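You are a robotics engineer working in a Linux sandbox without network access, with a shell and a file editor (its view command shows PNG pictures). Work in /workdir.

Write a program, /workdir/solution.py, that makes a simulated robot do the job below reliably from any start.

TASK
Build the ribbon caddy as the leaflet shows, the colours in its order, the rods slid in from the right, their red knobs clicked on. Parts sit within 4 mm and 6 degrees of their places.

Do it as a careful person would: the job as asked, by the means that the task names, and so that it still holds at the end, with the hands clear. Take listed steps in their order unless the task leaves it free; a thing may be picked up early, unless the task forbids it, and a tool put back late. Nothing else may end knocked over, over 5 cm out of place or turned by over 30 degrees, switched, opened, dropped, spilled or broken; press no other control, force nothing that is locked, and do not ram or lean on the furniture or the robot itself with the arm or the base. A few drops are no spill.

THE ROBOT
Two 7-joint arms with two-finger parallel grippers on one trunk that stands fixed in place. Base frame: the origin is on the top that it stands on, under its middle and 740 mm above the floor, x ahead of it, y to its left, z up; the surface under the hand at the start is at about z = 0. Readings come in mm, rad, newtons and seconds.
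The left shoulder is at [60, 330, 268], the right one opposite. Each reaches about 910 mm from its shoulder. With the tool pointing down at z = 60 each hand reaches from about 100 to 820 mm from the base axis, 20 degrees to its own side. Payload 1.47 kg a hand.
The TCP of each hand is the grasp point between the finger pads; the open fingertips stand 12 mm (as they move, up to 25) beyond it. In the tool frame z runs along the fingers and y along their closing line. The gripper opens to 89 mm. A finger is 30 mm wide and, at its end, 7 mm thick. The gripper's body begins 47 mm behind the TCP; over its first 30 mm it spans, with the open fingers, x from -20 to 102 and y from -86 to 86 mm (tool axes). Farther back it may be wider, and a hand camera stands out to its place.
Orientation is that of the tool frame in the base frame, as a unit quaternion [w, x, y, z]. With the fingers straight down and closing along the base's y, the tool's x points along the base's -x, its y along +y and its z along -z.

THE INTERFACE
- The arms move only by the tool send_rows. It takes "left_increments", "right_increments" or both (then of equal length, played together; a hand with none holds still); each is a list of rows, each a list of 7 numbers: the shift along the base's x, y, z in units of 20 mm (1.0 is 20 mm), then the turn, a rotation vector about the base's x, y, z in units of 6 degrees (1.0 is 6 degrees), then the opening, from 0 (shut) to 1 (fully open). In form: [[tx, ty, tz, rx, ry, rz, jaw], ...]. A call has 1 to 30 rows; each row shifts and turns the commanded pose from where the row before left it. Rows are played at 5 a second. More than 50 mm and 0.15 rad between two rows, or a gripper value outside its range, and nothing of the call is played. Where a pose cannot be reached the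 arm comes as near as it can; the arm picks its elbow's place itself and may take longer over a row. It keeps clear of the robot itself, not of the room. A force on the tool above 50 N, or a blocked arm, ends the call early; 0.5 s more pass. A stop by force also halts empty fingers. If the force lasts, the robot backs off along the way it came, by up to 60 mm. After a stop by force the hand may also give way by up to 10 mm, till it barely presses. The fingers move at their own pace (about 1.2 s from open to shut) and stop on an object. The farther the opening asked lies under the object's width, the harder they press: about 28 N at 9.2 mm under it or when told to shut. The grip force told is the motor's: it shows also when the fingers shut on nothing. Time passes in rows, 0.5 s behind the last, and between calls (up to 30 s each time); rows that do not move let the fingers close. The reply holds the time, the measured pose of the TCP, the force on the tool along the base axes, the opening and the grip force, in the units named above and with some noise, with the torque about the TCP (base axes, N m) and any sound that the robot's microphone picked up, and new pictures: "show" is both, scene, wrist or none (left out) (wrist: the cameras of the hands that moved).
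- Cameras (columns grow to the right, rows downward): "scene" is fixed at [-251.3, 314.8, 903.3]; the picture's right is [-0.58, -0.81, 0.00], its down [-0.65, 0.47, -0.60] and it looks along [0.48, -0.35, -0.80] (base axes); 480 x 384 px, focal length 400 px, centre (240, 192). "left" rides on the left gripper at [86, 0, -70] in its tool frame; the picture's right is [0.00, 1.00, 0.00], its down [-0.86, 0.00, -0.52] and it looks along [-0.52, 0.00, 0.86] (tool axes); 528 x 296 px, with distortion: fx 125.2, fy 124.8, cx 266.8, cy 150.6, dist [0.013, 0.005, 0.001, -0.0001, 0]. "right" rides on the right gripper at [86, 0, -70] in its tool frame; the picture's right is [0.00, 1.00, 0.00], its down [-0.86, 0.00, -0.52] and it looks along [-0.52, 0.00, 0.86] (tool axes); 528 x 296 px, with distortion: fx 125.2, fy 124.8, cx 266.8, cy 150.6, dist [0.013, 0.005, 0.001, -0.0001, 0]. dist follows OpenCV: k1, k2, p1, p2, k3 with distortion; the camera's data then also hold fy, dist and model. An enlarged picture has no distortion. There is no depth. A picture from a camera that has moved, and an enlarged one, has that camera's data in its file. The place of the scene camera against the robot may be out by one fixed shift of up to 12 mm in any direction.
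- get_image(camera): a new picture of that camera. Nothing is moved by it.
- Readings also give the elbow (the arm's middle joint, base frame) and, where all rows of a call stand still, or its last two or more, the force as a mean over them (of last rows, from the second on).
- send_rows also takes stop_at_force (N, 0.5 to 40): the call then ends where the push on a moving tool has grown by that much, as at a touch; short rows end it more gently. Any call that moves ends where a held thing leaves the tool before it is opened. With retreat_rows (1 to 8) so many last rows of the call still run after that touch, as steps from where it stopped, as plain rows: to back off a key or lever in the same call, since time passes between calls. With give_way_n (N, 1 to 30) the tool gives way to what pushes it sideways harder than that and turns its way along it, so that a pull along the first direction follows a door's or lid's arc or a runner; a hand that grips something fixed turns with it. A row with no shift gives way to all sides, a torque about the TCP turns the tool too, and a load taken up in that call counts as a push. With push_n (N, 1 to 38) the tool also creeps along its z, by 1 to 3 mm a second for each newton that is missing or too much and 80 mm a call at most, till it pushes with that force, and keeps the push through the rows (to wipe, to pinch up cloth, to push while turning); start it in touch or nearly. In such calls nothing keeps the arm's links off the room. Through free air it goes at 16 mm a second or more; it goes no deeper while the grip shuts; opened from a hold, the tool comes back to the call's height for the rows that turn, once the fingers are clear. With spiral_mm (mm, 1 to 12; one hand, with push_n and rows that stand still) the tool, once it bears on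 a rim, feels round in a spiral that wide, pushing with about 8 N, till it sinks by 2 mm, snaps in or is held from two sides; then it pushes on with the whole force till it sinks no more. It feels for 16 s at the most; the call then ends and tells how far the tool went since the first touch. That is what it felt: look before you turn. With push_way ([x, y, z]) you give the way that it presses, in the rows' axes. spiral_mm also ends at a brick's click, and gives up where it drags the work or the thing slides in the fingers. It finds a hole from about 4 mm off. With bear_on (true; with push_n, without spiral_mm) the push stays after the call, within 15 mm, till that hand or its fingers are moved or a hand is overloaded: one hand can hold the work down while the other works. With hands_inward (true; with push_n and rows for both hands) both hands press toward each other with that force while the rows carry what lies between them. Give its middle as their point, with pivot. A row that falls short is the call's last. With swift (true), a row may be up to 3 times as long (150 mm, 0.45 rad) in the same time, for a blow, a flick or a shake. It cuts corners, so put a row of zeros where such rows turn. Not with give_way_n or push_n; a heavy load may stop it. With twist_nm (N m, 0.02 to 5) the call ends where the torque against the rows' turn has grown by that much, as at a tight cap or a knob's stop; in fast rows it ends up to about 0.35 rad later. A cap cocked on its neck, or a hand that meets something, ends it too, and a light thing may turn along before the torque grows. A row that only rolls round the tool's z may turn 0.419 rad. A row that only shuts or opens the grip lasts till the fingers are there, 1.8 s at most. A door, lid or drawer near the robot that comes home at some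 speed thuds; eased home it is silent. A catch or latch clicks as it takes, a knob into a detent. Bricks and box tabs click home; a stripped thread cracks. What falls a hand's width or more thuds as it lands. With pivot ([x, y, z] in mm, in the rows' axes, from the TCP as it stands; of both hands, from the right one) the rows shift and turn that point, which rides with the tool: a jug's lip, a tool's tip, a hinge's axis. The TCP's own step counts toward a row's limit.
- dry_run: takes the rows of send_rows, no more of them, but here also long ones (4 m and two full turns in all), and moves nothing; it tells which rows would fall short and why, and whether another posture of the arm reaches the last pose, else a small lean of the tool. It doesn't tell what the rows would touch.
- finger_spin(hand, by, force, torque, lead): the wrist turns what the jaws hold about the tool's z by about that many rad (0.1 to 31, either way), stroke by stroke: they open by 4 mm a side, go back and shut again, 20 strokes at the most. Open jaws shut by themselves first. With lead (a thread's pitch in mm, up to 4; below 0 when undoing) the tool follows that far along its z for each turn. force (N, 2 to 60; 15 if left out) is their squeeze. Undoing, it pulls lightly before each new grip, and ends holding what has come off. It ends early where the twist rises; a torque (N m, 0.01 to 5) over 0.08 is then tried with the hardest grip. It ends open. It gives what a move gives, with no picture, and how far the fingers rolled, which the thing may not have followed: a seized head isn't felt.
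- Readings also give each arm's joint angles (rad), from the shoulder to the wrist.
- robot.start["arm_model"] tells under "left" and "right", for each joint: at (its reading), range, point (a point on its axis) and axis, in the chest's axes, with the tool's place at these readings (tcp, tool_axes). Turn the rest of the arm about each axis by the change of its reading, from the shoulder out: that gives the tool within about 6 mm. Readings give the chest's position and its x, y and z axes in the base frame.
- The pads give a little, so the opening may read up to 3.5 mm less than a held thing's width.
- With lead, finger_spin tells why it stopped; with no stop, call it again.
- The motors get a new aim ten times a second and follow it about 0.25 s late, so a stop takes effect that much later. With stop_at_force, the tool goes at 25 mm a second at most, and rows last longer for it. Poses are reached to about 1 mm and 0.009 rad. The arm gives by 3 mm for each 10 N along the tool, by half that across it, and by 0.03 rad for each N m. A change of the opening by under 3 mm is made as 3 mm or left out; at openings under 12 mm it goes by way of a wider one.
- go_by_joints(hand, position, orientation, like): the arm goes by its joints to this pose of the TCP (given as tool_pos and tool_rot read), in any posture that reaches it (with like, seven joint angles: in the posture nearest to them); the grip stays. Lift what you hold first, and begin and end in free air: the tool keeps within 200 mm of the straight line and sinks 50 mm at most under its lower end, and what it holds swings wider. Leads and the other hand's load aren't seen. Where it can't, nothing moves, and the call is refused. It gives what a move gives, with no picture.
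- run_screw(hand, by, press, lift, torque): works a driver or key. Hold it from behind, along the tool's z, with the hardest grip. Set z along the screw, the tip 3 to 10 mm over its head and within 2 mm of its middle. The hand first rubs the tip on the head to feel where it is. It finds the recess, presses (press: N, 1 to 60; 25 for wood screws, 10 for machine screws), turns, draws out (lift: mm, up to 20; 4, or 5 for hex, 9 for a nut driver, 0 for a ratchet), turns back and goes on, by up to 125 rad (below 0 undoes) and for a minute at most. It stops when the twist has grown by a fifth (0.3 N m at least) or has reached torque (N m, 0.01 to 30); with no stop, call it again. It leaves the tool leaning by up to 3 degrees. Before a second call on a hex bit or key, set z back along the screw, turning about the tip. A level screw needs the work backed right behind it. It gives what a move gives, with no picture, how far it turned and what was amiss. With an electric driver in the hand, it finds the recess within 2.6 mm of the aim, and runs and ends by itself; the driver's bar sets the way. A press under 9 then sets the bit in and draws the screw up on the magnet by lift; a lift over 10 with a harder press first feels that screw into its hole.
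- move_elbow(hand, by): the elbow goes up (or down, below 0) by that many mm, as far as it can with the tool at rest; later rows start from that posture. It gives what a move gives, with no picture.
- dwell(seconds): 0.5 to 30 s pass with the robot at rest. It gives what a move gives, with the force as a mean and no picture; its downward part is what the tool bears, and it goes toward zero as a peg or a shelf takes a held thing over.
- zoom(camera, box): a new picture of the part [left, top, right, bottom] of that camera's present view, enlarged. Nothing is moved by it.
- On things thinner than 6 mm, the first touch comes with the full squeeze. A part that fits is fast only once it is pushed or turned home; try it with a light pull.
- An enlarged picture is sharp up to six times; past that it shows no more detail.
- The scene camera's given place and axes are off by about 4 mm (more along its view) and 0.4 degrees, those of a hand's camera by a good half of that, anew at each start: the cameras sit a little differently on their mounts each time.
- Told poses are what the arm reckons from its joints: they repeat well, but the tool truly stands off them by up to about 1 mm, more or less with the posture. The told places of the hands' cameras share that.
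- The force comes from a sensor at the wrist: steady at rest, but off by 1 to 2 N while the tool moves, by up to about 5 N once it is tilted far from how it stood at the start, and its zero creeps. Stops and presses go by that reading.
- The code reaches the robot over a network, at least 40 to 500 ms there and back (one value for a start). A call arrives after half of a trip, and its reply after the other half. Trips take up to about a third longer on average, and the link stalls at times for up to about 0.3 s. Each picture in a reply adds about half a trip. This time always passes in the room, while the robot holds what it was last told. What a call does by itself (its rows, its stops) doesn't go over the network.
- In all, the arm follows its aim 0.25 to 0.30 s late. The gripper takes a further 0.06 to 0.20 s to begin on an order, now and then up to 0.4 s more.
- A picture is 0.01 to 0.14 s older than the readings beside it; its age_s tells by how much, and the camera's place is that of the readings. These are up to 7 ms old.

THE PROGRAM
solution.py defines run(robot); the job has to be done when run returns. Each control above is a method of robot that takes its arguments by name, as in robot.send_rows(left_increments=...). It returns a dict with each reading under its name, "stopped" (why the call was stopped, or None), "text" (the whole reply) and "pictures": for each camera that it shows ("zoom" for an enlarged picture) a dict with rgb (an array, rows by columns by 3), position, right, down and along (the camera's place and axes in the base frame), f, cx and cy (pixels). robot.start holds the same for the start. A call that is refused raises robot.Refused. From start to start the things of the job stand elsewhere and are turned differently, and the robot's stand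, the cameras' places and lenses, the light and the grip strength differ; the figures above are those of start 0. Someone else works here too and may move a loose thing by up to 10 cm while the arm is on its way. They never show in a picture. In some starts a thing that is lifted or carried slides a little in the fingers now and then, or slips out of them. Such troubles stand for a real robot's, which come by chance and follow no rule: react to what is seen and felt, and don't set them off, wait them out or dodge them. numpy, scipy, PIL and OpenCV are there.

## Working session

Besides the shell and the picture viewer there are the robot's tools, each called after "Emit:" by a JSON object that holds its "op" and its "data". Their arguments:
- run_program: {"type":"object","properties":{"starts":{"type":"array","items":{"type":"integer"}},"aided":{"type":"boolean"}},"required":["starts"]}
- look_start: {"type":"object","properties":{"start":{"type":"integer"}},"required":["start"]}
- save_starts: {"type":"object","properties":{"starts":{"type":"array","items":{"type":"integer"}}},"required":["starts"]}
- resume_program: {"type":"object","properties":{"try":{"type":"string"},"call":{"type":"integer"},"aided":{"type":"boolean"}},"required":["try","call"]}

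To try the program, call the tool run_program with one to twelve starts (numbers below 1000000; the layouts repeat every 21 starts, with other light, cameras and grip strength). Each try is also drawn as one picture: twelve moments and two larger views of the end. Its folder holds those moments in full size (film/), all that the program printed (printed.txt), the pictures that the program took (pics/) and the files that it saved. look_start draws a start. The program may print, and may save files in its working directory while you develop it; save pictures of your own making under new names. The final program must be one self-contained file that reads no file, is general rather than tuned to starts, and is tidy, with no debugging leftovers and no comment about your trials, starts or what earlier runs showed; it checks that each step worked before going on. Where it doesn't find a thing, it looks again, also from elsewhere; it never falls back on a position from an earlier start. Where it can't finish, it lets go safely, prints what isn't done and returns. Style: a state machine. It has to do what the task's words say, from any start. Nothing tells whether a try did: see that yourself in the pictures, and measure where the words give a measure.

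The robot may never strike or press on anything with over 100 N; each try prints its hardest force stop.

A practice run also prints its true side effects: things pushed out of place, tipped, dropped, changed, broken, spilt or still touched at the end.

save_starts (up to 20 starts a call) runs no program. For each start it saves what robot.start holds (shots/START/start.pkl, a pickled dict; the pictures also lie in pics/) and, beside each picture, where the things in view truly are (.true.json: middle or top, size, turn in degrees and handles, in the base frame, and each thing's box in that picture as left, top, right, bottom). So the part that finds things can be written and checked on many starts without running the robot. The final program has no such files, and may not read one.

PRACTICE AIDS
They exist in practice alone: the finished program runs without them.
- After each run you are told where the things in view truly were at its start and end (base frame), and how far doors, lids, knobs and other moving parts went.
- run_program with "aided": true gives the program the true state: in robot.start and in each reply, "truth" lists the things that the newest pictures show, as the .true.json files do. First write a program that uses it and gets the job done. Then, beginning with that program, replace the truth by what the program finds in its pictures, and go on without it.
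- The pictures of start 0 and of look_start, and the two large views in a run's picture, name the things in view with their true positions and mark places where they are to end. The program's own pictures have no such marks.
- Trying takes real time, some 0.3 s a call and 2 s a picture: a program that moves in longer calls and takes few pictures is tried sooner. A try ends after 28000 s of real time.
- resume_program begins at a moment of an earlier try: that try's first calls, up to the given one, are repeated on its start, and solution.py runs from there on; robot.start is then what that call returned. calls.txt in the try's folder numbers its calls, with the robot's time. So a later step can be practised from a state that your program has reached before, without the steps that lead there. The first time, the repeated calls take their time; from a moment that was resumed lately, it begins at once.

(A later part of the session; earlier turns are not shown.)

```bash
cd /workdir && cat src/80_job.py
```

```text
# ---------------------------------------------------------------------------
# The job, as a state machine
# ---------------------------------------------------------------------------

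class State(enum.Enum):
    """Each state is carried out by the method of Job with its name, which gives the next state."""

    SURVEY = enum.auto()
    CALIBRATE = enum.auto()
    FIND_PARTS = enum.auto()
    CHOOSE = enum.auto()
    APPROACH = enum.auto()
    GRASP = enum.auto()
    CARRY = enum.auto()
    ALIGN = enum.auto()
    LOWER = enum.auto()
    SLIDE_ROD = enum.auto()
    CLICK_KNOB = enum.auto()
    SLOT_BAR = enum.auto()
    RELEASE = enum.auto()
    VERIFY = enum.auto()
    RECOVER = enum.auto()
    FINISH = enum.auto()
    DONE = enum.auto()


class Job:
    def __init__(self, robot):
        self.room = Room(robot)
        self.eyes, self.planner = Eyes(self.room), Planner(self.room)
        self.base = Part(BASES, "oak")
        self.seats = leaflet_seats(self.base)
        self.parts = [Part(seat.kind, seat.colour) for seat in self.seats]
        self.room.things += [self.base, *self.parts, *(part.holder for part in self.parts if part.kind.holder)]
        self.base_is_set = False
        self.plan = self.setback = None

    def step(self, state):
        try:
            return getattr(self, state.name.lower())()
        except Setback as setback:
            print(f"{state.name}: {setback}")
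            self.setback = setback
            return State.DONE if state is State.FINISH else State.RECOVER

    def loose_parts(self):
        return [part for part in self.parts if all(seat.part is not part for seat in self.seats)]

    def follow_base(self):
        for seat in self.seats:
            if seat.part:
                seat.part.pose = seat.pose

    def survey(self):
        self.eyes.survey()
        self.eyes.find_furniture()
        if not self.eyes.find(self.base, [BASES.stance]):
            raise Lost(self.base, "was not found")
        return State.CALIBRATE

    def calibrate(self):
        self.eyes.calibrate(self.base)
        return State.FIND_PARTS

    def find_parts(self):
        chart = self.eyes.chart(self.eyes.views)
        for part in sorted(self.parts, key=lambda part: (part.colour == "black", part.kind is KNOBS)):
            if self.eyes.find(part, [part.kind.stance], chart):
                part.holder.pose = part.pose
        self.eyes.read_label(self.base)
        return State.CHOOSE

    def choose(self):
        planner = self.planner
        if not self.base_is_set:
            for pose in planner.base_spots(self.base)[:30]:
                self.base_is_set = pose is self.base.pose
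                if self.base_is_set:
                    return State.CHOOSE
                self.plan = planner.plan(self.base, Spot(pose))
                if self.plan:
                    return State.APPROACH
            raise Setback("the base cannot be turned to face the robot")
        seat = next((seat for seat in self.seats if not seat.part), None)
        if seat is None:
            return State.FINISH
        parts = [part for part in self.loose_parts() if (part.kind, part.colour) == (seat.kind, seat.colour)]
        known = sorted((part for part in parts if part.pose is not None), key=lambda part: distance(part.pose, seat.pose))
        if not known:
            raise Lost(parts[0], "has not been found")
        arms = [self.room.left] if seat.kind is KNOBS else self.room.arms
        plans = (make(part, seat, arms) for make in (planner.plan, planner.relay) for part in known)
        self.plan = next(filter(None, plans), None)
        if not self.plan:
            raise Setback(f"no grip takes the {seat.name} to its seat")
        return State.APPROACH

    def approach(self):
        plan, arm, part = self.plan, self.plan.arm, self.plan.part
        self.room.travel(arm, plan.pick_postures[0], plan.pick_postures)
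        arm.set_opening(plan.grip.opening)
        self.eyes.confirm(part, arm.look(part.corners(), 1.3), 7)
        arm.move(between(plan.hover(), plan.grasp(), 0.5))
        self.eyes.confirm(part, arm.look(part.corners(), 1.2), 3)
        return State.GRASP

    def grasp(self):
        plan, arm, part = self.plan, self.plan.arm, self.plan.part
        hover, grasp = plan.hover(), plan.grasp()
        if arm.feel(grasp, 8, 25) > 2.5:
            raise Lost(part, "could not be reached by the fingers")
        arm.set_opening(0)
        if abs(arm.width - plan.grip.width + 1) > 3:
            raise Lost(part, "was not gripped")
        part.in_hand, part.grip, arm.load = inverse(arm.pose) @ part.pose @ plan.first_turn, plan.grip, part
        arm.move(shift(0, 0, 25) @ arm.pose, 40)
        arm.move(hover)
        return State.CARRY

    def carry(self):
        plan = self.plan
        self.room.travel(plan.arm, plan.put_postures[0], plan.put_postures)
        return State.ALIGN

    def align(self):
        plan, arm, part, base = self.plan, self.plan.arm, self.plan.part, self.base
        arm.move(plan.tool(plan.goal.run))
        if isinstance(plan.goal, Spot):
            return State.LOWER
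        both = np.vstack([part.corners(), base.corners()])
        focus = apply(part.pose, (-235, 0, 0)) if part.kind is RODS else part.middle()
        detail = focus + block((-30, 30), (-30, 30), (-30, 30))
        views = [arm.look(both, 1.05)]
        if part.kind in (REELS, KNOBS):
            views.append(arm.look(detail, 1.0, views[-1].offset))
        if part.kind is not REELS:
            closing = heading(arm.pose[:3, 1])
            azimuths = [(closing + off, abs(abs(wrap(off, 180)) - 20)) for off in range(0, 360, 20)]
            self.eyes.go_and_see(focus, around(azimuths, ((170, 140), (150, 190), (230, 180), (300, 240))), [arm.other],
                                 plan.put_postures)
            views.append(arm.other.look(both, 1.05))
            if part.kind in (RODS, KNOBS):
                views.append(arm.other.look(detail, 1.0, views[-1].offset))
        shares = self.eyes.measure(part, base, plane_doubt(part.in_hand[1, :3], 4.0, 0.5, 0.5), views)
        part.in_hand = inverse(arm.pose) @ part.pose
        self.follow_base()
        arm.settle(plan.tool(plan.goal.run - 8))
        return {RODS: State.SLIDE_ROD, KNOBS: State.CLICK_KNOB, BARS: State.SLOT_BAR}.get(part.kind, State.LOWER)

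    def lower(self):
        plan = self.plan
        short = plan.arm.feel(plan.tool(-3), 11 if plan.part is self.base else 5, 12) - 3
        if short > (8 if isinstance(plan.goal, Spot) else 3.5):
            raise Setback(f"the {plan.part.name} stopped {short:.0f} mm short")
        return State.RELEASE

    def slide_rod(self):
        plan = self.plan
        short = plan.arm.feel(plan.tool(-2), 6, 25) - 2
        if short > 2:
            raise Setback(f"the {plan.part.name} stopped {short:.0f} mm short")
        return State.RELEASE

    def click_knob(self):
        plan, arm, room = self.plan, self.plan.arm, self.room
        backer = arm.other
        behind = plan.goal.pose @ shift(230 + 20 + 13, 0, 6)
        for yaw in (90, -90):
            poses = [behind @ tool_down(x, 0, z, yaw) for x, z in ((10, 90), (10, 0), (-4, 0))]
            postures = room.reach(backer, poses)
            if postures:
                break
        room.travel(backer, postures[0])
        backer.set_opening(0)
        backer.feel(poses[1], 6, 25)
        backer.feel(poses[2], 3, 8)
        arm.feel(plan.tool(-6), 4, 8)
        arm.feel(plan.tool(-20), 30, 5)
        arm.rest(1)
        arm.feel(plan.tool(6), 3, 3)
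        backer.move(poses[1])
        backer.move(poses[0])
        return State.RELEASE

    def slot_bar(self):
        plan = self.plan
        plan.arm.feel(plan.tool(-3), 5, 12)
        return State.RELEASE

    def release(self):
        plan, arm, part = self.plan, self.plan.arm, self.plan.part
        arm.load, part.pose = None, plan.goal.pose
        arm.set_opening(plan.grip.width + 5)
        arm.move(hover_over(arm.pose, CARRY_HEIGHT - part.lowest()))
        return State.VERIFY

    def verify(self):
        plan, arm, part, base = self.plan, self.plan.arm, self.plan.part, self.base
        if isinstance(plan.goal, Spot):
            self.eyes.confirm(part, arm.look(part.corners(), 1.3), 7)
            self.base_is_set = True
            return State.CHOOSE
        views = [arm.look(base.corners(), 1.05)]
        views.append(arm.look(part.corners(), 1.2, views[0].offset))
        self.eyes.measure(part, base, level_doubt(part, 2.0, 2.0, 2.0), views)
        plan.goal.part = part
        self.follow_base()
        return State.CHOOSE

    def recover(self):
        return State.DONE

    def finish(self):
        for arm in self.room.arms:
            self.room.park(arm)
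        return State.DONE


def run(robot):
    job, state = Job(robot), State.SURVEY
    while state is not State.DONE:
        state = job.step(state)
```

```bash
cd /workdir && cat src/50_arm.py src/60_parts.py
```

```text
# ---------------------------------------------------------------------------
# The robot: readings, moves and pictures
# ---------------------------------------------------------------------------

class Setback(Exception):
    """A step did not work; the state machine decides what to do about it."""


class Refusal(Setback):
    """The robot refused a call and did not move."""


class Lost(Setback):
    """A part is not where it was believed to be."""

    def __init__(self, part, how):
        super().__init__(f"the {part.name} {how}")
        self.part = part


class Arm:
    """One arm with its gripper and its camera."""

    def __init__(self, robot, side):
        start = robot.start
        self.robot, self.side = robot, side
        self.kinematics = Kinematics(start["arm_model"][side], np.round(start["chest position"]))
        self.outward = np.sign(self.kinematics.shoulder[1])
        x, y, _ = self.kinematics.shoulder + (150, self.outward * 280, 0)
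        self.parked = next(self.kinematics.postures(tool_down(x, y, 360, self.outward * 90)))
        self.other = None
        self.load = None
        self._read(start)
        self.opening = self.width
        self.lens = start["pictures"][side]
        self.picture_size = np.array(self.lens["rgb"].shape[1::-1], float)
        self.told_mount = inverse(self.pose) @ camera_pose(self.lens)
        self.mount = Offset(Offset.MOUNT)
        self.table_tint = TABLE_TINT

    def _read(self, reply):
        w, x, y, z = reply[self.side + "_tool_rot"]
        self.pose = shift(reply[self.side + "_tool_pos"])
        self.pose[:3, :3] = Rotation.from_quat([x, y, z, w]).as_matrix()
        self.joints = np.array(reply[self.side + "_joint angles"])
        self.width = reply[self.side + "_width"]
        self.force = np.array(reply[self.side + "_contact_force"])
        self.moment = np.array(reply[self.side + "_moment"])
        if self.load:
            self.load.pose = self.pose @ self.load.in_hand

    def call(self, control, **arguments):
        """Use a control of the robot and take the readings of both arms from its reply."""
        try:
            reply = getattr(self.robot, control)(**arguments)
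        except self.robot.Refused as refusal:
            raise Refusal(f"{control} was refused: {refusal}") from refusal
        self._read(reply)
        self.other._read(reply)
        for arm in (self, self.other):
            if arm.load and arm.width < arm.load.grip.width - 5:
                part, arm.load = arm.load, None
                raise Lost(part, "slipped out of the fingers")
        return reply

    def gripper(self):
        return Thing("gripper", gripper_shape(round(self.width)), pose=self.pose)

    def rest(self, seconds=0.5):
        return self.call("dwell", seconds=seconds)

    def rows_to(self, target, speed, count=1):
        """At least count equal rows along the straight line to the target."""
        way, rotvec = place(target) - place(self.pose), rotvec_between(self.pose, target)
        count = max(count, np.linalg.norm(way) / (speed / 5), np.linalg.norm(rotvec) / 0.06)
        count = int(min(np.ceil(count), 28))
        return [[*(way / count / 20).tolist(), *(np.degrees(rotvec) / count / 6).tolist(), self._jaw()]] * count

    def still_rows(self, count):
        return [[0.0] * 6 + [self._jaw()]] * count

    def _jaw(self):
        return float(np.clip(self.opening / FULL_OPENING, 0, 1))

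    def play(self, rows, **options):
        return self.call("send_rows", **{self.side + "_increments": rows}, **options)

    def glide(self, target, speed=100.0, **options):
        """Go straight to the target; tells why the move was stopped, or None."""
        return self.play(self.rows_to(target, speed) + self.still_rows(2), **options)["stopped"]

    def move(self, target, speed=100.0):
        """Go straight to the target through free air."""
        for _ in range(2):
            stopped = self.glide(target, speed)
            if stopped:
                break
            if distance(self.pose, target) < 3 and angle_between(self.pose, target) < 2:
                return
        raise Setback(f"the {self.side} hand did not get there: {stopped or 'out of reach'}")

    def settle(self, target):
        """Go straight to the target through free air and take out what error remains."""
        self.move(target, 60.0)
        for _ in range(3):
            if distance(self.pose, target) < 0.3 and angle_between(self.pose, target) < 0.15:
                return
            self.glide(between(self.pose, target, 0.7))

    def feel(self, target, force, speed=15.0):
        """Go towards the target till the tool meets this force; tells by how far it stopped short."""
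        way = unit(place(target) - place(self.pose))
        self.glide(target, speed, stop_at_force=force)
        return float((place(target) - place(self.pose)) @ way)

    def can_glide(self, target):
        rows = {self.side + "_increments": self.rows_to(target, 100.0)}
        return "fall short" not in self.robot.dry_run(**rows)["text"]

    def set_opening(self, width):
        self.opening = width
        self.play(self.still_rows(4))

    def swing(self, joints, piece=1.3):
        """Go to a posture along the straight line between joint angles; in shorter pieces where one is refused."""
        pieces = int(np.abs(joints - self.joints)[:6].max() / piece) + 1 + (piece < 1)
        for posture in np.linspace(self.joints, joints, pieces + 1)[1:]:
            pose = self.kinematics.tool_pose(posture)
            x, y, z, w = Rotation.from_matrix(pose[:3, :3]).as_quat().tolist()
            try:
                stopped = self.call("go_by_joints", hand=self.side, position=place(pose).tolist(),
                                    orientation=[w, x, y, z], like=posture.tolist())["stopped"]
            except Refusal:
                if piece > 0.2:
                    self.swing(posture, piece / 3)
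                else:
                    self.move(pose)
            else:
                if stopped:
                    raise Setback(stopped)

    def pixels(self, points, pose):
        """Roughly where the hand's camera would show these points, with the tool at this pose."""
        local = apply(inverse(pose @ self.told_mount), np.atleast_2d(points))
        return self.lens["f"] * local[:, :2] / np.maximum(local[:, 2:], 10) + (self.lens["cx"], self.lens["cy"])

    def look(self, points, border=1.15, offset=None):
        """A picture from the hand's camera, enlarged as far as it still shows all these points."""
        pixels, size = self.pixels(points, self.pose), self.picture_size
        low, high = np.clip(pixels.min(0), 0, size), np.clip(pixels.max(0), 0, size)
        half = size / 2 * np.clip(border * ((high - low) / size).max(), 1 / 6, 0.9)
        middle = np.clip((low + high) / 2, half, size - half)
        try:
            reply = self.robot.zoom(camera=self.side, box=np.r_[middle - half, middle + half].tolist())
        except self.robot.Refused as refusal:
            raise Refusal(f"zoom was refused: {refusal}") from refusal
        return View(reply["pictures"]["zoom"], self, offset)


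# ---------------------------------------------------------------------------
# The parts, how they are gripped and where the leaflet puts them
# ---------------------------------------------------------------------------

class Grip:
    """A way to hold a part: the tool's pose in the part's frame, and the openings that go with it."""

    def __init__(self, point, yaw, lean, depth, width, room, penalty=0.0):
        """The fingertips go depth beyond the point; before and after, the fingers stand room wider than the part."""
        self.pose = tool_down(*point, yaw) @ turn(Y, lean) @ shift(0, 0, depth - fingertip(width - 2))
        self.width, self.opening, self.penalty = width, width + room, penalty


def corner_depth(reach, lean):
    """How deep a leaning finger goes if its lower corner is to get this far down."""
    return (reach - 15 * abs(np.sin(np.radians(lean)))) / np.cos(np.radians(lean))


def end_grip(face, way, lean, flip, below):
    """A grip on a round end that is led along x, either way: the fingers stay behind the face and go below the axis."""
    sine, cosine = np.sin(np.radians(lean)), np.cos(np.radians(lean))
    point = (face - way * (2.5 + 15 * cosine), 0, 15 * sine - below)
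    return Grip(point, 180 * flip, lean * way * (-1 if flip else 1), 0, 24, 14)


class Kind:
    """What the parts of one sort have in common."""

    def __init__(self, name, shape, grips, turns, stance, holder=None, way=-Z, run=0.0):
        """The turns leave a part looking the same. It waits in its stance, which comes with the height at which it
        is best told from above, perhaps in a holder. It goes into its seat along way, over the length of run."""
        self.name, self.shape, self.grips, self.turns = name, shape, grips, turns
        self.stance, self.holder, self.way, self.run = stance, holder, way, run


LEANS = (0, 15, -15, 30, -30, 45, -45)
HALF_TURNS = [np.eye(4), turn(Z, 180)]
ROLLS = [turn(X, angle) for angle in range(0, 360, 15)]

BASES = Kind("base", BASE, [Grip((0, row, 34), yaw, 0, 8.5, 53, 9) for row in (-ROW, ROW) for yaw in (0, 180)],
             [np.eye(4)], (np.eye(4), 22))
PANELS = Kind("end panel", PANEL, [Grip((0, 0, 52), 90, lean, corner_depth(18, lean), 12, 16) for lean in LEANS],
              HALF_TURNS, (shift(0, 0, 6), 68), PANEL_RACK, run=24)
REELS = Kind("reel", REEL, [Grip((0, 0, 0), 0, lean, corner_depth(13, lean), 54, 10) for lean in LEANS]
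             + [Grip((0, 0, 0), 90, 0, 0, 22, 8, 30)],
             [half @ roll for half in HALF_TURNS for roll in ROLLS], (shift(0, 0, 31), 46), TRAY, run=30)
RODS = Kind("rod", ROD, [end_grip(0, -1, lean, flip, 13) for lean in (0, 15) for flip in (0, 1)],
            ROLLS, (shift(0, 0, 17), 17), ROD_RACK, way=-X, run=262)
KNOBS = Kind("knob", KNOB, [end_grip(0, 1, lean, flip, 30 * np.sin(np.radians(lean)) + below)
                            for lean, below in ((30, 4), (45, 0), (60, -4), (90, -15)) for flip in (0, 1)],
             ROLLS, (turn(Y, 90), 13), way=X, run=30)
BARS = Kind("slotted bar", BAR, [Grip((x, 0, 24), 0, lean, corner_depth(9 + abs(lean) / 5, lean), 10, 14)
                                 for x in (-19, 19) for lean in LEANS], HALF_TURNS, (np.eye(4), 20), run=45)


class Part(Thing):
    """A part of the caddy; its pose is None while it is not known where it is."""

    def __init__(self, kind, colour, pose=None):
        super().__init__(f"{colour} {kind.name}" if kind is REELS else kind.name, kind.shape, colour, pose)
        self.kind, self.in_hand, self.grip = kind, None, None
        self.holder = Thing("holder", kind.holder)


class Spot:
    """A place to put a part down on the table."""

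    def __init__(self, pose):
        self.pose, self.way, self.run = pose, -Z, 15.0


class Seat:
    """A place in the caddy, and the part that has been put there."""

    def __init__(self, name, kind, colour, base, point):
        self.name, self.kind, self.colour, self.base, self.point = name, kind, colour, base, point
        self.run, self.part = kind.run, None

    @property
    def pose(self):
        return self.base.pose @ shift(self.point)

    @property
    def way(self):
        return self.base.pose[:3, :3] @ self.kind.way


def leaflet_seats(base):
    """The seats in the order of the leaflet's steps, seen from the side of the base with the red label."""
    rows = (("back", 1, ("blue", "purple", "pink", "white", "black")),
            ("front", -1, ("red", "orange", "yellow", "green", "teal")))
    seats = [Seat(f"{end} panel", PANELS, "cream", base, (x, 0, 12)) for end, x in (("left", -109), ("right", 109))]
    seats += [Seat(f"{colour} reel", REELS, colour, base, (38 * k - 76, side * ROW, 51))
              for _, side, colours in rows for k, colour in enumerate(colours)]
    seats += [Seat(f"{row} rod", RODS, "beech", base, (115, side * ROW, 52.5)) for row, side, _ in rows]
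    seats += [Seat(f"{row} knob", KNOBS, "red", base, (-115, side * ROW, 52.5)) for row, side, _ in rows]
    return seats + [Seat(f"{row} bar", BARS, "walnut", base, (0, side * 80, 28)) for row, side, _ in rows]
```

```bash
cd /workdir && cat src/10_geom.py src/30_shapes.py src/65_eyes.py
```

```text
import enum
import functools
import itertools

import cv2
import numpy as np
from scipy import ndimage
from scipy.linalg import block_diag
from scipy.spatial import ConvexHull
from scipy.spatial.transform import Rotation

# ---------------------------------------------------------------------------
# Poses: 4 x 4 matrices, in mm; angles in degrees unless they are joint angles
# ---------------------------------------------------------------------------

X, Y, Z = np.eye(3)


def shift(x, y=None, z=0.0):
    """A pure shift, from a vector or from its components."""
    pose = np.eye(4)
    pose[:3, 3] = x if y is None else (x, y, z)
    return pose


def spin(rotvec):
    """A pure turn, from a rotation vector in rad."""
    pose = np.eye(4)
    pose[:3, :3] = cv2.Rodrigues(np.asarray(rotvec, float))[0]
    return pose


def turn(axis, degrees):
    return spin(axis * np.radians(degrees))


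def flat_pose(x, y, yaw, z=0.0):
    return shift(x, y, z) @ turn(Z, yaw)


def inverse(pose):
    back = np.eye(4)
    back[:3, :3] = pose[:3, :3].T
    back[:3, 3] = -pose[:3, :3].T @ pose[:3, 3]
    return back


def apply(pose, points):
    return np.asarray(points, float) @ pose[:3, :3].T + pose[:3, 3]


def place(pose):
    return pose[:3, 3].copy()


def rotvec_between(start, end):
    """The turn from one pose to another, about the base axes, in rad."""
    return Rotation.from_matrix(end[:3, :3] @ start[:3, :3].T).as_rotvec()


def angle_between(start, end):
    return np.degrees(np.linalg.norm(rotvec_between(start, end)))


def distance(start, end):
    return np.linalg.norm(end[:3, 3] - start[:3, 3])


def between(start, end, share):
    """The pose at this share of the straight way from one pose to another."""
    pose = spin(share * rotvec_between(start, end)) @ start
    pose[:3, 3] = place(start) + share * (place(end) - place(start))
    return pose


def heading(vector):
    return np.degrees(np.arctan2(vector[1], vector[0]))


def wrap(degrees, period=360.0):
    return (degrees + period / 2) % period - period / 2


def unit(vector):
    vector = np.asarray(vector, float)
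    return vector / np.maximum(np.linalg.norm(vector, axis=-1, keepdims=True), 1e-9)


def tool_down(x, y, z, yaw):
    """The fingers straight down, with the camera's side towards yaw."""
    return flat_pose(x, y, yaw, z) @ turn(X, 180)


def slant(tool):
    """How far the fingers point from straight down."""
    return np.degrees(np.arccos(np.clip(-tool[2, 2], -1, 1)))


# ---------------------------------------------------------------------------
# Shapes: unions of convex solids
# ---------------------------------------------------------------------------

def block(xs, ys, zs):
    return np.array(list(itertools.product(xs, ys, zs)), float)


def plate(outline, half):
    """A convex outline of (y, z) points, given thickness along x."""
    return np.array([(x, y, z) for y, z in outline for x in (-half, half)], float)


def lathe(profile, sides=32):
    """A convex profile of (x, radius) points, turned about x."""
    angles = np.linspace(0, 2 * np.pi, sides, endpoint=False)
    return np.array([(x, radius * np.cos(a), radius * np.sin(a)) for x, radius in profile for a in angles])


class Shape:
    """Convex solids, with points along their edges for fitting and boxes for keeping clear."""

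    def __init__(self, solids, spacing=4.0, hub=0.0):
        """Within the radius hub about the x axis, the surface does not have the colour of the rest."""
        self.hub = hub
        self.corners = np.vstack(solids)
        self.low, self.high = self.corners.min(0), self.corners.max(0)
        self.middle = (self.low + self.high) / 2
        self.radius = np.linalg.norm(self.corners - self.middle, axis=1).max()
        self.boxes = np.array([(solid.min(0), solid.max(0)) for solid in solids])
        self.planes, edges = [], []
        for solid in solids:
            hull = ConvexHull(solid)
            self.planes.append(np.unique(hull.equations.round(6), axis=0))
            edges += self._edge_points(hull, spacing)
        self.points, self.tangents, self.first_faces, self.second_faces = np.array(edges).transpose(1, 0, 2)
        spread = self.points[np.unique((self.points / 12).round(), axis=0, return_index=True)[1]]
        scatter = np.random.default_rng(0).uniform(self.low, self.high, (2000, 3))
        self.inner = scatter[self.holds(scatter)][:250]
        self.balls = np.c_[spread, np.full(len(spread), 3.0)]

    @staticmethod
    def _edge_points(hull, spacing):
        edges = []
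        for face, neighbours in enumerate(hull.neighbors):
            for corner, neighbour in enumerate(neighbours):
                normals = hull.equations[[face, neighbour], :3]
                if face < neighbour and normals[0] @ normals[1] < 0.99999:
                    start, end = hull.points[np.delete(hull.simplices[face], corner)]
                    count = max(1, round(np.linalg.norm(end - start) / spacing))
                    edges += [(start + (end - start) * (k + 0.5) / count, unit(end - start), *normals)
                              for k in range(count)]
        return edges

    def hit(self, eye, points):
        """At what share of the way from the eye to each point the line of sight enters the shape, or infinity."""
        rays = points - eye
        share = np.full(len(points), np.inf)
        near = np.linalg.norm(np.cross(unit(rays), self.middle - eye), axis=1) < self.radius
        for planes in self.planes if near.any() else ():
            slope = rays[near] @ planes[:, :3].T + 1e-12
            cross = -(planes[:, :3] @ eye + planes[:, 3]) / slope
            enter, leave = np.where(slope < 0, cross, 0).max(1), np.where(slope > 0, cross, np.inf).min(1)
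            share[near] = np.minimum(share[near], np.where(enter < leave, enter, np.inf))
        return share

    def holds(self, points):
        """Which points lie inside the shape."""
        return np.any([(points @ planes[:, :3].T + planes[:, 3] <= 0).all(-1) for planes in self.planes], axis=0)

    def gaps(self, points):
        """How far each point is from the nearest box, below zero inside one."""
        beyond = np.maximum(self.boxes[:, 0] - points[:, None], points[:, None] - self.boxes[:, 1])
        return (np.linalg.norm(np.maximum(beyond, 0), axis=2) + np.minimum(beyond.max(2), 0)).min(1)


@functools.cache
def gripper_shape(width):
    """What the gripper hides from a camera, a little enlarged, in the tool frame."""
    tip, inner = fingertip(width), width / 2 - 1.5
    solids = [np.vstack([block((-24, 33), (-54, 54), (-46,)), block((-45, 45), (-54, 54), (-290,))])]
    for side in (-1, 1):
        solids += [block((-18, 18), (side * inner, side * (inner + 10)), (tip + 1.5, tip - 42)),
                   block((-13, 13), (side * inner, side * (inner + 17)), (tip - 7, tip - 42)),
                   np.vstack([block((-18, 18), (side * inner, side * (inner + 20)), (tip - 39,)),
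                              block((-18, 18), (side * 5, side * (58 + 0.37 * width)), (tip - 70,))])]
    return Shape(solids + [block((74, 114), (-18, 18), (-105, -82))], 500)


def panel_solids():
    arch = ((68.2, 31), (62, 54), (50, 64), (18, 68))
    tab = ((72, 0), (74, 2), (74.4, 30.2), (73, 31.7))
    ear = ((85.6, 20), (85.6, 30.2), (87, 31.7), (94, 31.7), (94, 20))
    solids = [plate([(side * y, z) for y, z in half for side in (-1, 1)], 6) for half in (arch, tab)]
    for side in (-1, 1):
        solids += [block((-6, 6), (side * 70, side * 94), (12.3, 24)), plate([(side * y, z) for y, z in ear], 6)]
    return solids


# Each part is drawn as it sits in the caddy: x to the right, y to the back, z up.
ROW = 39.0
BASE = Shape([block((-133, 133), (-95, 95), (4, 24))]
             + [block((-93, 93), (row - half, row + half), (23, top))
                for row in (-ROW, ROW) for half, top in ((27, 34), (21, 40))], 6)
PANEL = Shape(panel_solids(), 3)
REEL = Shape([lathe([(-11, 27), (-9, 27)], 48), lathe([(-10, 25), (10, 25)], 48), lathe([(9, 27), (11, 27)], 48)],
             hub=18)
ROD = Shape([lathe([(-245, 3), (-238, 5), (1, 5)], 24), lathe([(0, 12), (15, 12), (20, 9)], 24)], 3)
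KNOB = Shape([lathe([(0, 10), (-3, 12), (-17, 12), (-22, 8.5)])], 2)
BAR = Shape([block((-128, 128), (-5, 5), (8, 24))]
            + [block(xs, (-5, 5), (0, 9)) for xs in ((-128, -115.7), (-102.3, 102.3), (115.7, 128))], 3)

# What else stands on the table. A holder is drawn about the part that lies in it.
TRAY = Shape([block((-22, 22), (-27, 27), (-31, -17.5)), block((-22, 22), (-21, 21), (-31, -11.5))], 50)
PANEL_RACK = Shape([block((-24, 24), (-54, 54), (-6, 12))], 50)
ROD_RACK = Shape([block((-196, -26), (-28, 28), (-17, 6))], 50)
LEAFLET = Shape([block((25 * step - 5, 230), (-235, 235), (0, 45 * step + 45)) for step in range(6)], 500)
COLUMN = Shape([lathe([(0, 66), (16, 66)], 16), lathe([(0, 54), (320, 54)], 16)], 500)
POST = Shape([lathe([(0, 56), (125, 60)], 16)], 500)
BEYOND_TABLE = Shape([block((-300, 900), (-400, 400), (0, 300))], 500)


class Thing:
    """Something of known shape and colour, with the pose where it is believed to be."""

    def __init__(self, name, shape, colour=None, pose=None):
        self.name, self.shape, self.colour, self.pose = name, shape, colour, pose

    def corners(self):
        return apply(self.pose, block(*zip(self.shape.low, self.shape.high)))

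    def middle(self):
        return apply(self.pose, self.shape.middle)

    def lowest(self):
        return apply(self.pose, self.shape.corners)[:, 2].min()

    def hit(self, eye, points):
        back = inverse(self.pose)
        return self.shape.hit(apply(back, eye), apply(back, points))

    def gap(self, balls):
        """The least room between these balls and the thing."""
        return float((self.shape.gaps(apply(inverse(self.pose), balls[:, :3])) - balls[:, 3]).min())


# ---------------------------------------------------------------------------
# Looking: the survey of the table, the search for parts and close measurements
# ---------------------------------------------------------------------------

def around(azimuths, ranges):
    """Places for a camera relative to what it looks at, each with a cost: azimuths come with theirs."""
    return [(cost + (out + up) / 10, apply(turn(Z, azimuth), (out, 0, up)))
            for azimuth, cost in azimuths for out, up in ranges]


class Eyes:
    """Takes the hands' cameras to where they see best, and tells from their pictures where the parts are."""

    SURE, LIKELY, DOUBTFUL = 0.6, 0.4, 0.15

    def __init__(self, room):
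        self.room, self.views = room, []
        self.low, self.high = np.array([-70.0, -860]), np.array([720.0, 860])
        upright = turn(Y, -90)
        self.screens = [Thing("post", POST, pose=upright)]
        self.screens += [Thing("column", COLUMN, pose=shift(*arm.kinematics.shoulder[:2]) @ upright)
                         for arm in room.arms]

    def in_sight(self):
        """What may hide a part."""
        return self.screens + [thing for thing in self.room.known() if thing.colour]

    def chart(self, views, point=None, size=0.0):
        if point is None:
            return Chart(views, self.low, self.high, self.screens)
        return Chart(views, np.maximum(point[:2] - size, self.low), np.minimum(point[:2] + size, self.high),
                     self.screens)

    def go_and_see(self, point, places, arms=None, then=()):
        """Take a free hand to the cheapest of the places from which it sees the point; gives that arm.

        It keeps clear of the postures in then, which the other arm is about to take.
        """
        room, options = self.room, []
        for arm in arms or [arm for arm in room.arms if not arm.load]:
            blinds = self.screens + [arm.other.gripper()]
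            for cost, offset in places:
                if any(blind.hit(point + offset, point[None])[0] < 0.85 for blind in blinds):
                    continue
                for yaw in range(0, 360, 30):
                    tool = tool_down(*(point + offset), heading(offset) + yaw) @ shift(-place(arm.told_mount))
                    pixel = arm.pixels(point, tool)[0] / arm.picture_size
                    to_fingers = unit(-offset) @ unit(place(tool) - point - offset)
                    if np.abs(pixel - 0.5).max() < 0.36 and pixel[1] < 0.55:
                        options.append((cost + 150 * max(to_fingers - 0.6, 0) + distance(tool, arm.pose) / 40
                                        + angle_between(tool, arm.pose) / 40, arm, tool))
        for _, arm, tool in sorted(options, key=lambda option: option[0]):
            joints = next(arm.kinematics.postures(tool), None) if room.gap(moved_balls(
                tool, hand_balls(arm.width))) > room.TRAVEL_GAP else None
            others = [arm.other.joints, *then] if arms or arm.other.load else [arm.other.parked]
            if joints is None or min(room.own_slack(arm, joints),
                                     *(room.mutual_slack(arm, joints, other) for other in others)) < 5:
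                continue
            if not (arms or arm.other.load) or room.route(arm, joints):
                room.travel(arm, joints)
                arm.rest()
                return arm
        raise Setback("no hand can get to a place to look from")

    def survey(self):
        """Picture the whole table from above, each hand its own side."""
        room, self.views = self.room, []
        for arm in room.arms:
            for x, y in ((360, 690), (230, 570), (400, 440), (290, 310), (190, 170), (400, 130), (240, 20)):
                out = arm.outward
                postures = room.reach(arm, [tool_down(x, out * (y - 86), 370, out * 90)])
                if postures and not arm.load:
                    room.travel(arm, postures[0])
                    arm.rest()
                    self.views.append(arm.look([(x, out * (y + 125), 0), (x, out * (y - 350), 0)], 1.0))
            inner = [table_tint(view.rgb)[:2] for view in self.views
                     if view.arm is arm and abs(view.camera[1, 3]) < 450]
            arm.table_tint = np.median(inner, axis=0) if inner else arm.table_tint

    def find_furniture(self):
        """Find the table's ends and the leaflet, to keep both the search and the hands off them."""
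        chart = self.chart(self.views)
        ys = chart.grid[0, :, 1][(chart.layer("table", 0) > 0.4).mean(0) > 0.25]
        if not len(ys):
            raise Setback("the table was not recognised")
        self.low[1], self.high[1] = ys.min(), ys.max()
        self.room.things += [Thing("beyond the table", BEYOND_TABLE, pose=shift(0, y))
                             for y in (ys.min() - 470, ys.max() + 430)]
        paper = (chart.layer("cream", 8) > 0.4) & (chart.grid[..., 0] > 420)
        paper &= (chart.grid[..., 1] > ys.min() + 100) & (chart.grid[..., 1] < ys.max() - 100)
        labels, count = ndimage.label(ndimage.binary_closing(ndimage.binary_opening(paper, iterations=2), iterations=4))
        if count:
            cells = chart.grid[labels == 1 + np.bincount(labels.ravel())[1:].argmax()]
            front = cells[cells[:, 0] < cells[:, 0].min() + 50]
            pose = shift(front[:, 0].min(), (front[:, 1].min() + front[:, 1].max()) / 2)
            self.screens.append(Thing("leaflet", LEAFLET, pose=pose))
            self.room.things.append(self.screens[-1])

    def calibrate(self, base):
        """Learn how the cameras sit on their mounts, by turning each above the base."""
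        room, views = self.room, []
        for arm in room.arms[::-1]:
            azimuth = heading(base.middle() - arm.kinematics.shoulder)
            for yaw in (135, 45, -45, -135):
                postures = room.reach(arm, [tool_down(*base.middle()[:2], 230, azimuth + arm.outward * yaw)])
                if postures:
                    room.travel(arm, postures[0])
                    arm.rest()
                    views.append(arm.look(base.corners(), 1.08))
        mounts = [arm.mount for arm in room.arms]
        if fit({base: level_doubt(base, across=0)}, views, self.in_sight(), 8, mounts)[base] < 0.8:
            for mount in mounts:
                mount.pose = np.eye(4)
            raise Lost(base, "was not where it had been seen")

    def read_label(self, base):
        """Make the base's front the long side that bears the red label."""
        for half in sorted(HALF_TURNS, key=lambda half: (base.pose @ half)[0, 1]):
            pose = base.pose @ half
            front = heading(-pose[:3, 1])
            places = around([(front + off, abs(off)) for off in range(-60, 61, 20)], ((150, 200), (90, 200), (200, 260)))
            try:
                arm = self.go_and_see(apply(pose, (0, -95, 14)), places)
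            except Setback:
                continue
            label = apply(pose, block(np.linspace(-20, 20, 15), (-95,), np.linspace(10.5, 17.5, 5)))
            view = arm.look(label, 2.0)
            if view.likeness(view.sample(view.project(label)[0][None]), "label").mean() > 0.3:
                base.pose = pose
                return
        raise Lost(base, "shows no label")

    def close_views(self, point):
        """Two pictures of the surroundings of a point, from above and from opposite sides."""
        views, azimuths = [], [(azimuth, 0) for azimuth in range(0, 360, 45)]
        for _ in range(2):
            arm = self.go_and_see(point, around(azimuths, ((50, 240), (120, 260), (200, 300))))
            views.append(arm.look(point + block((-120, 120), (-120, 120), (0,)), 1.0))
            seen_from = heading(place(views[0].camera) - point)
            azimuths = [(seen_from + 180 + off, abs(off) / 4) for off in range(-120, 121, 30)]
        return views

    def find(self, part, stances, chart=None):
        """Find the part in the survey, looking more closely at doubtful places; tells whether it was found."""
        part.pose = None
        found = (chart or self.chart(self.views)).find(part.shape, part.colour, stances, 2, self.in_sight())
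        for merit, pose in found:
            if self.DOUBTFUL < merit < self.SURE:
                point = apply(pose, part.shape.middle)
                closer = self.chart(self.close_views(point), point, part.shape.radius + 60)
                merit, pose = (closer.find(part.shape, part.colour, stances, 1, self.in_sight()) or [(0, None)])[0]
            if merit >= self.LIKELY:
                part.pose = pose
                return True
        return False

    def confirm(self, part, view, reach):
        """Fit a part that should be resting in view."""
        others = self.in_sight()
        share = fit({part: level_doubt(part, reach)}, [view], others, reach)[part]
        if share < 0.55 or fill(part, [view], others) < 0.4:
            raise Lost(part, "is not where it had been seen")

    def measure(self, part, base, doubt, views, reach=5.0):
        """Fit the part and the base in the same pictures, so that the errors of the arms drop out."""
        offsets = list({view.offset for view in views} - {views[0].offset})
        base.pose = flat_pose(*place(base.pose)[:2], heading(base.pose[:3, 0]))
        doubts = {base: level_doubt(base, 2.0, 0.7, 0.15), part: doubt}
        return fit(doubts, views, self.in_sight(), reach, offsets)
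```

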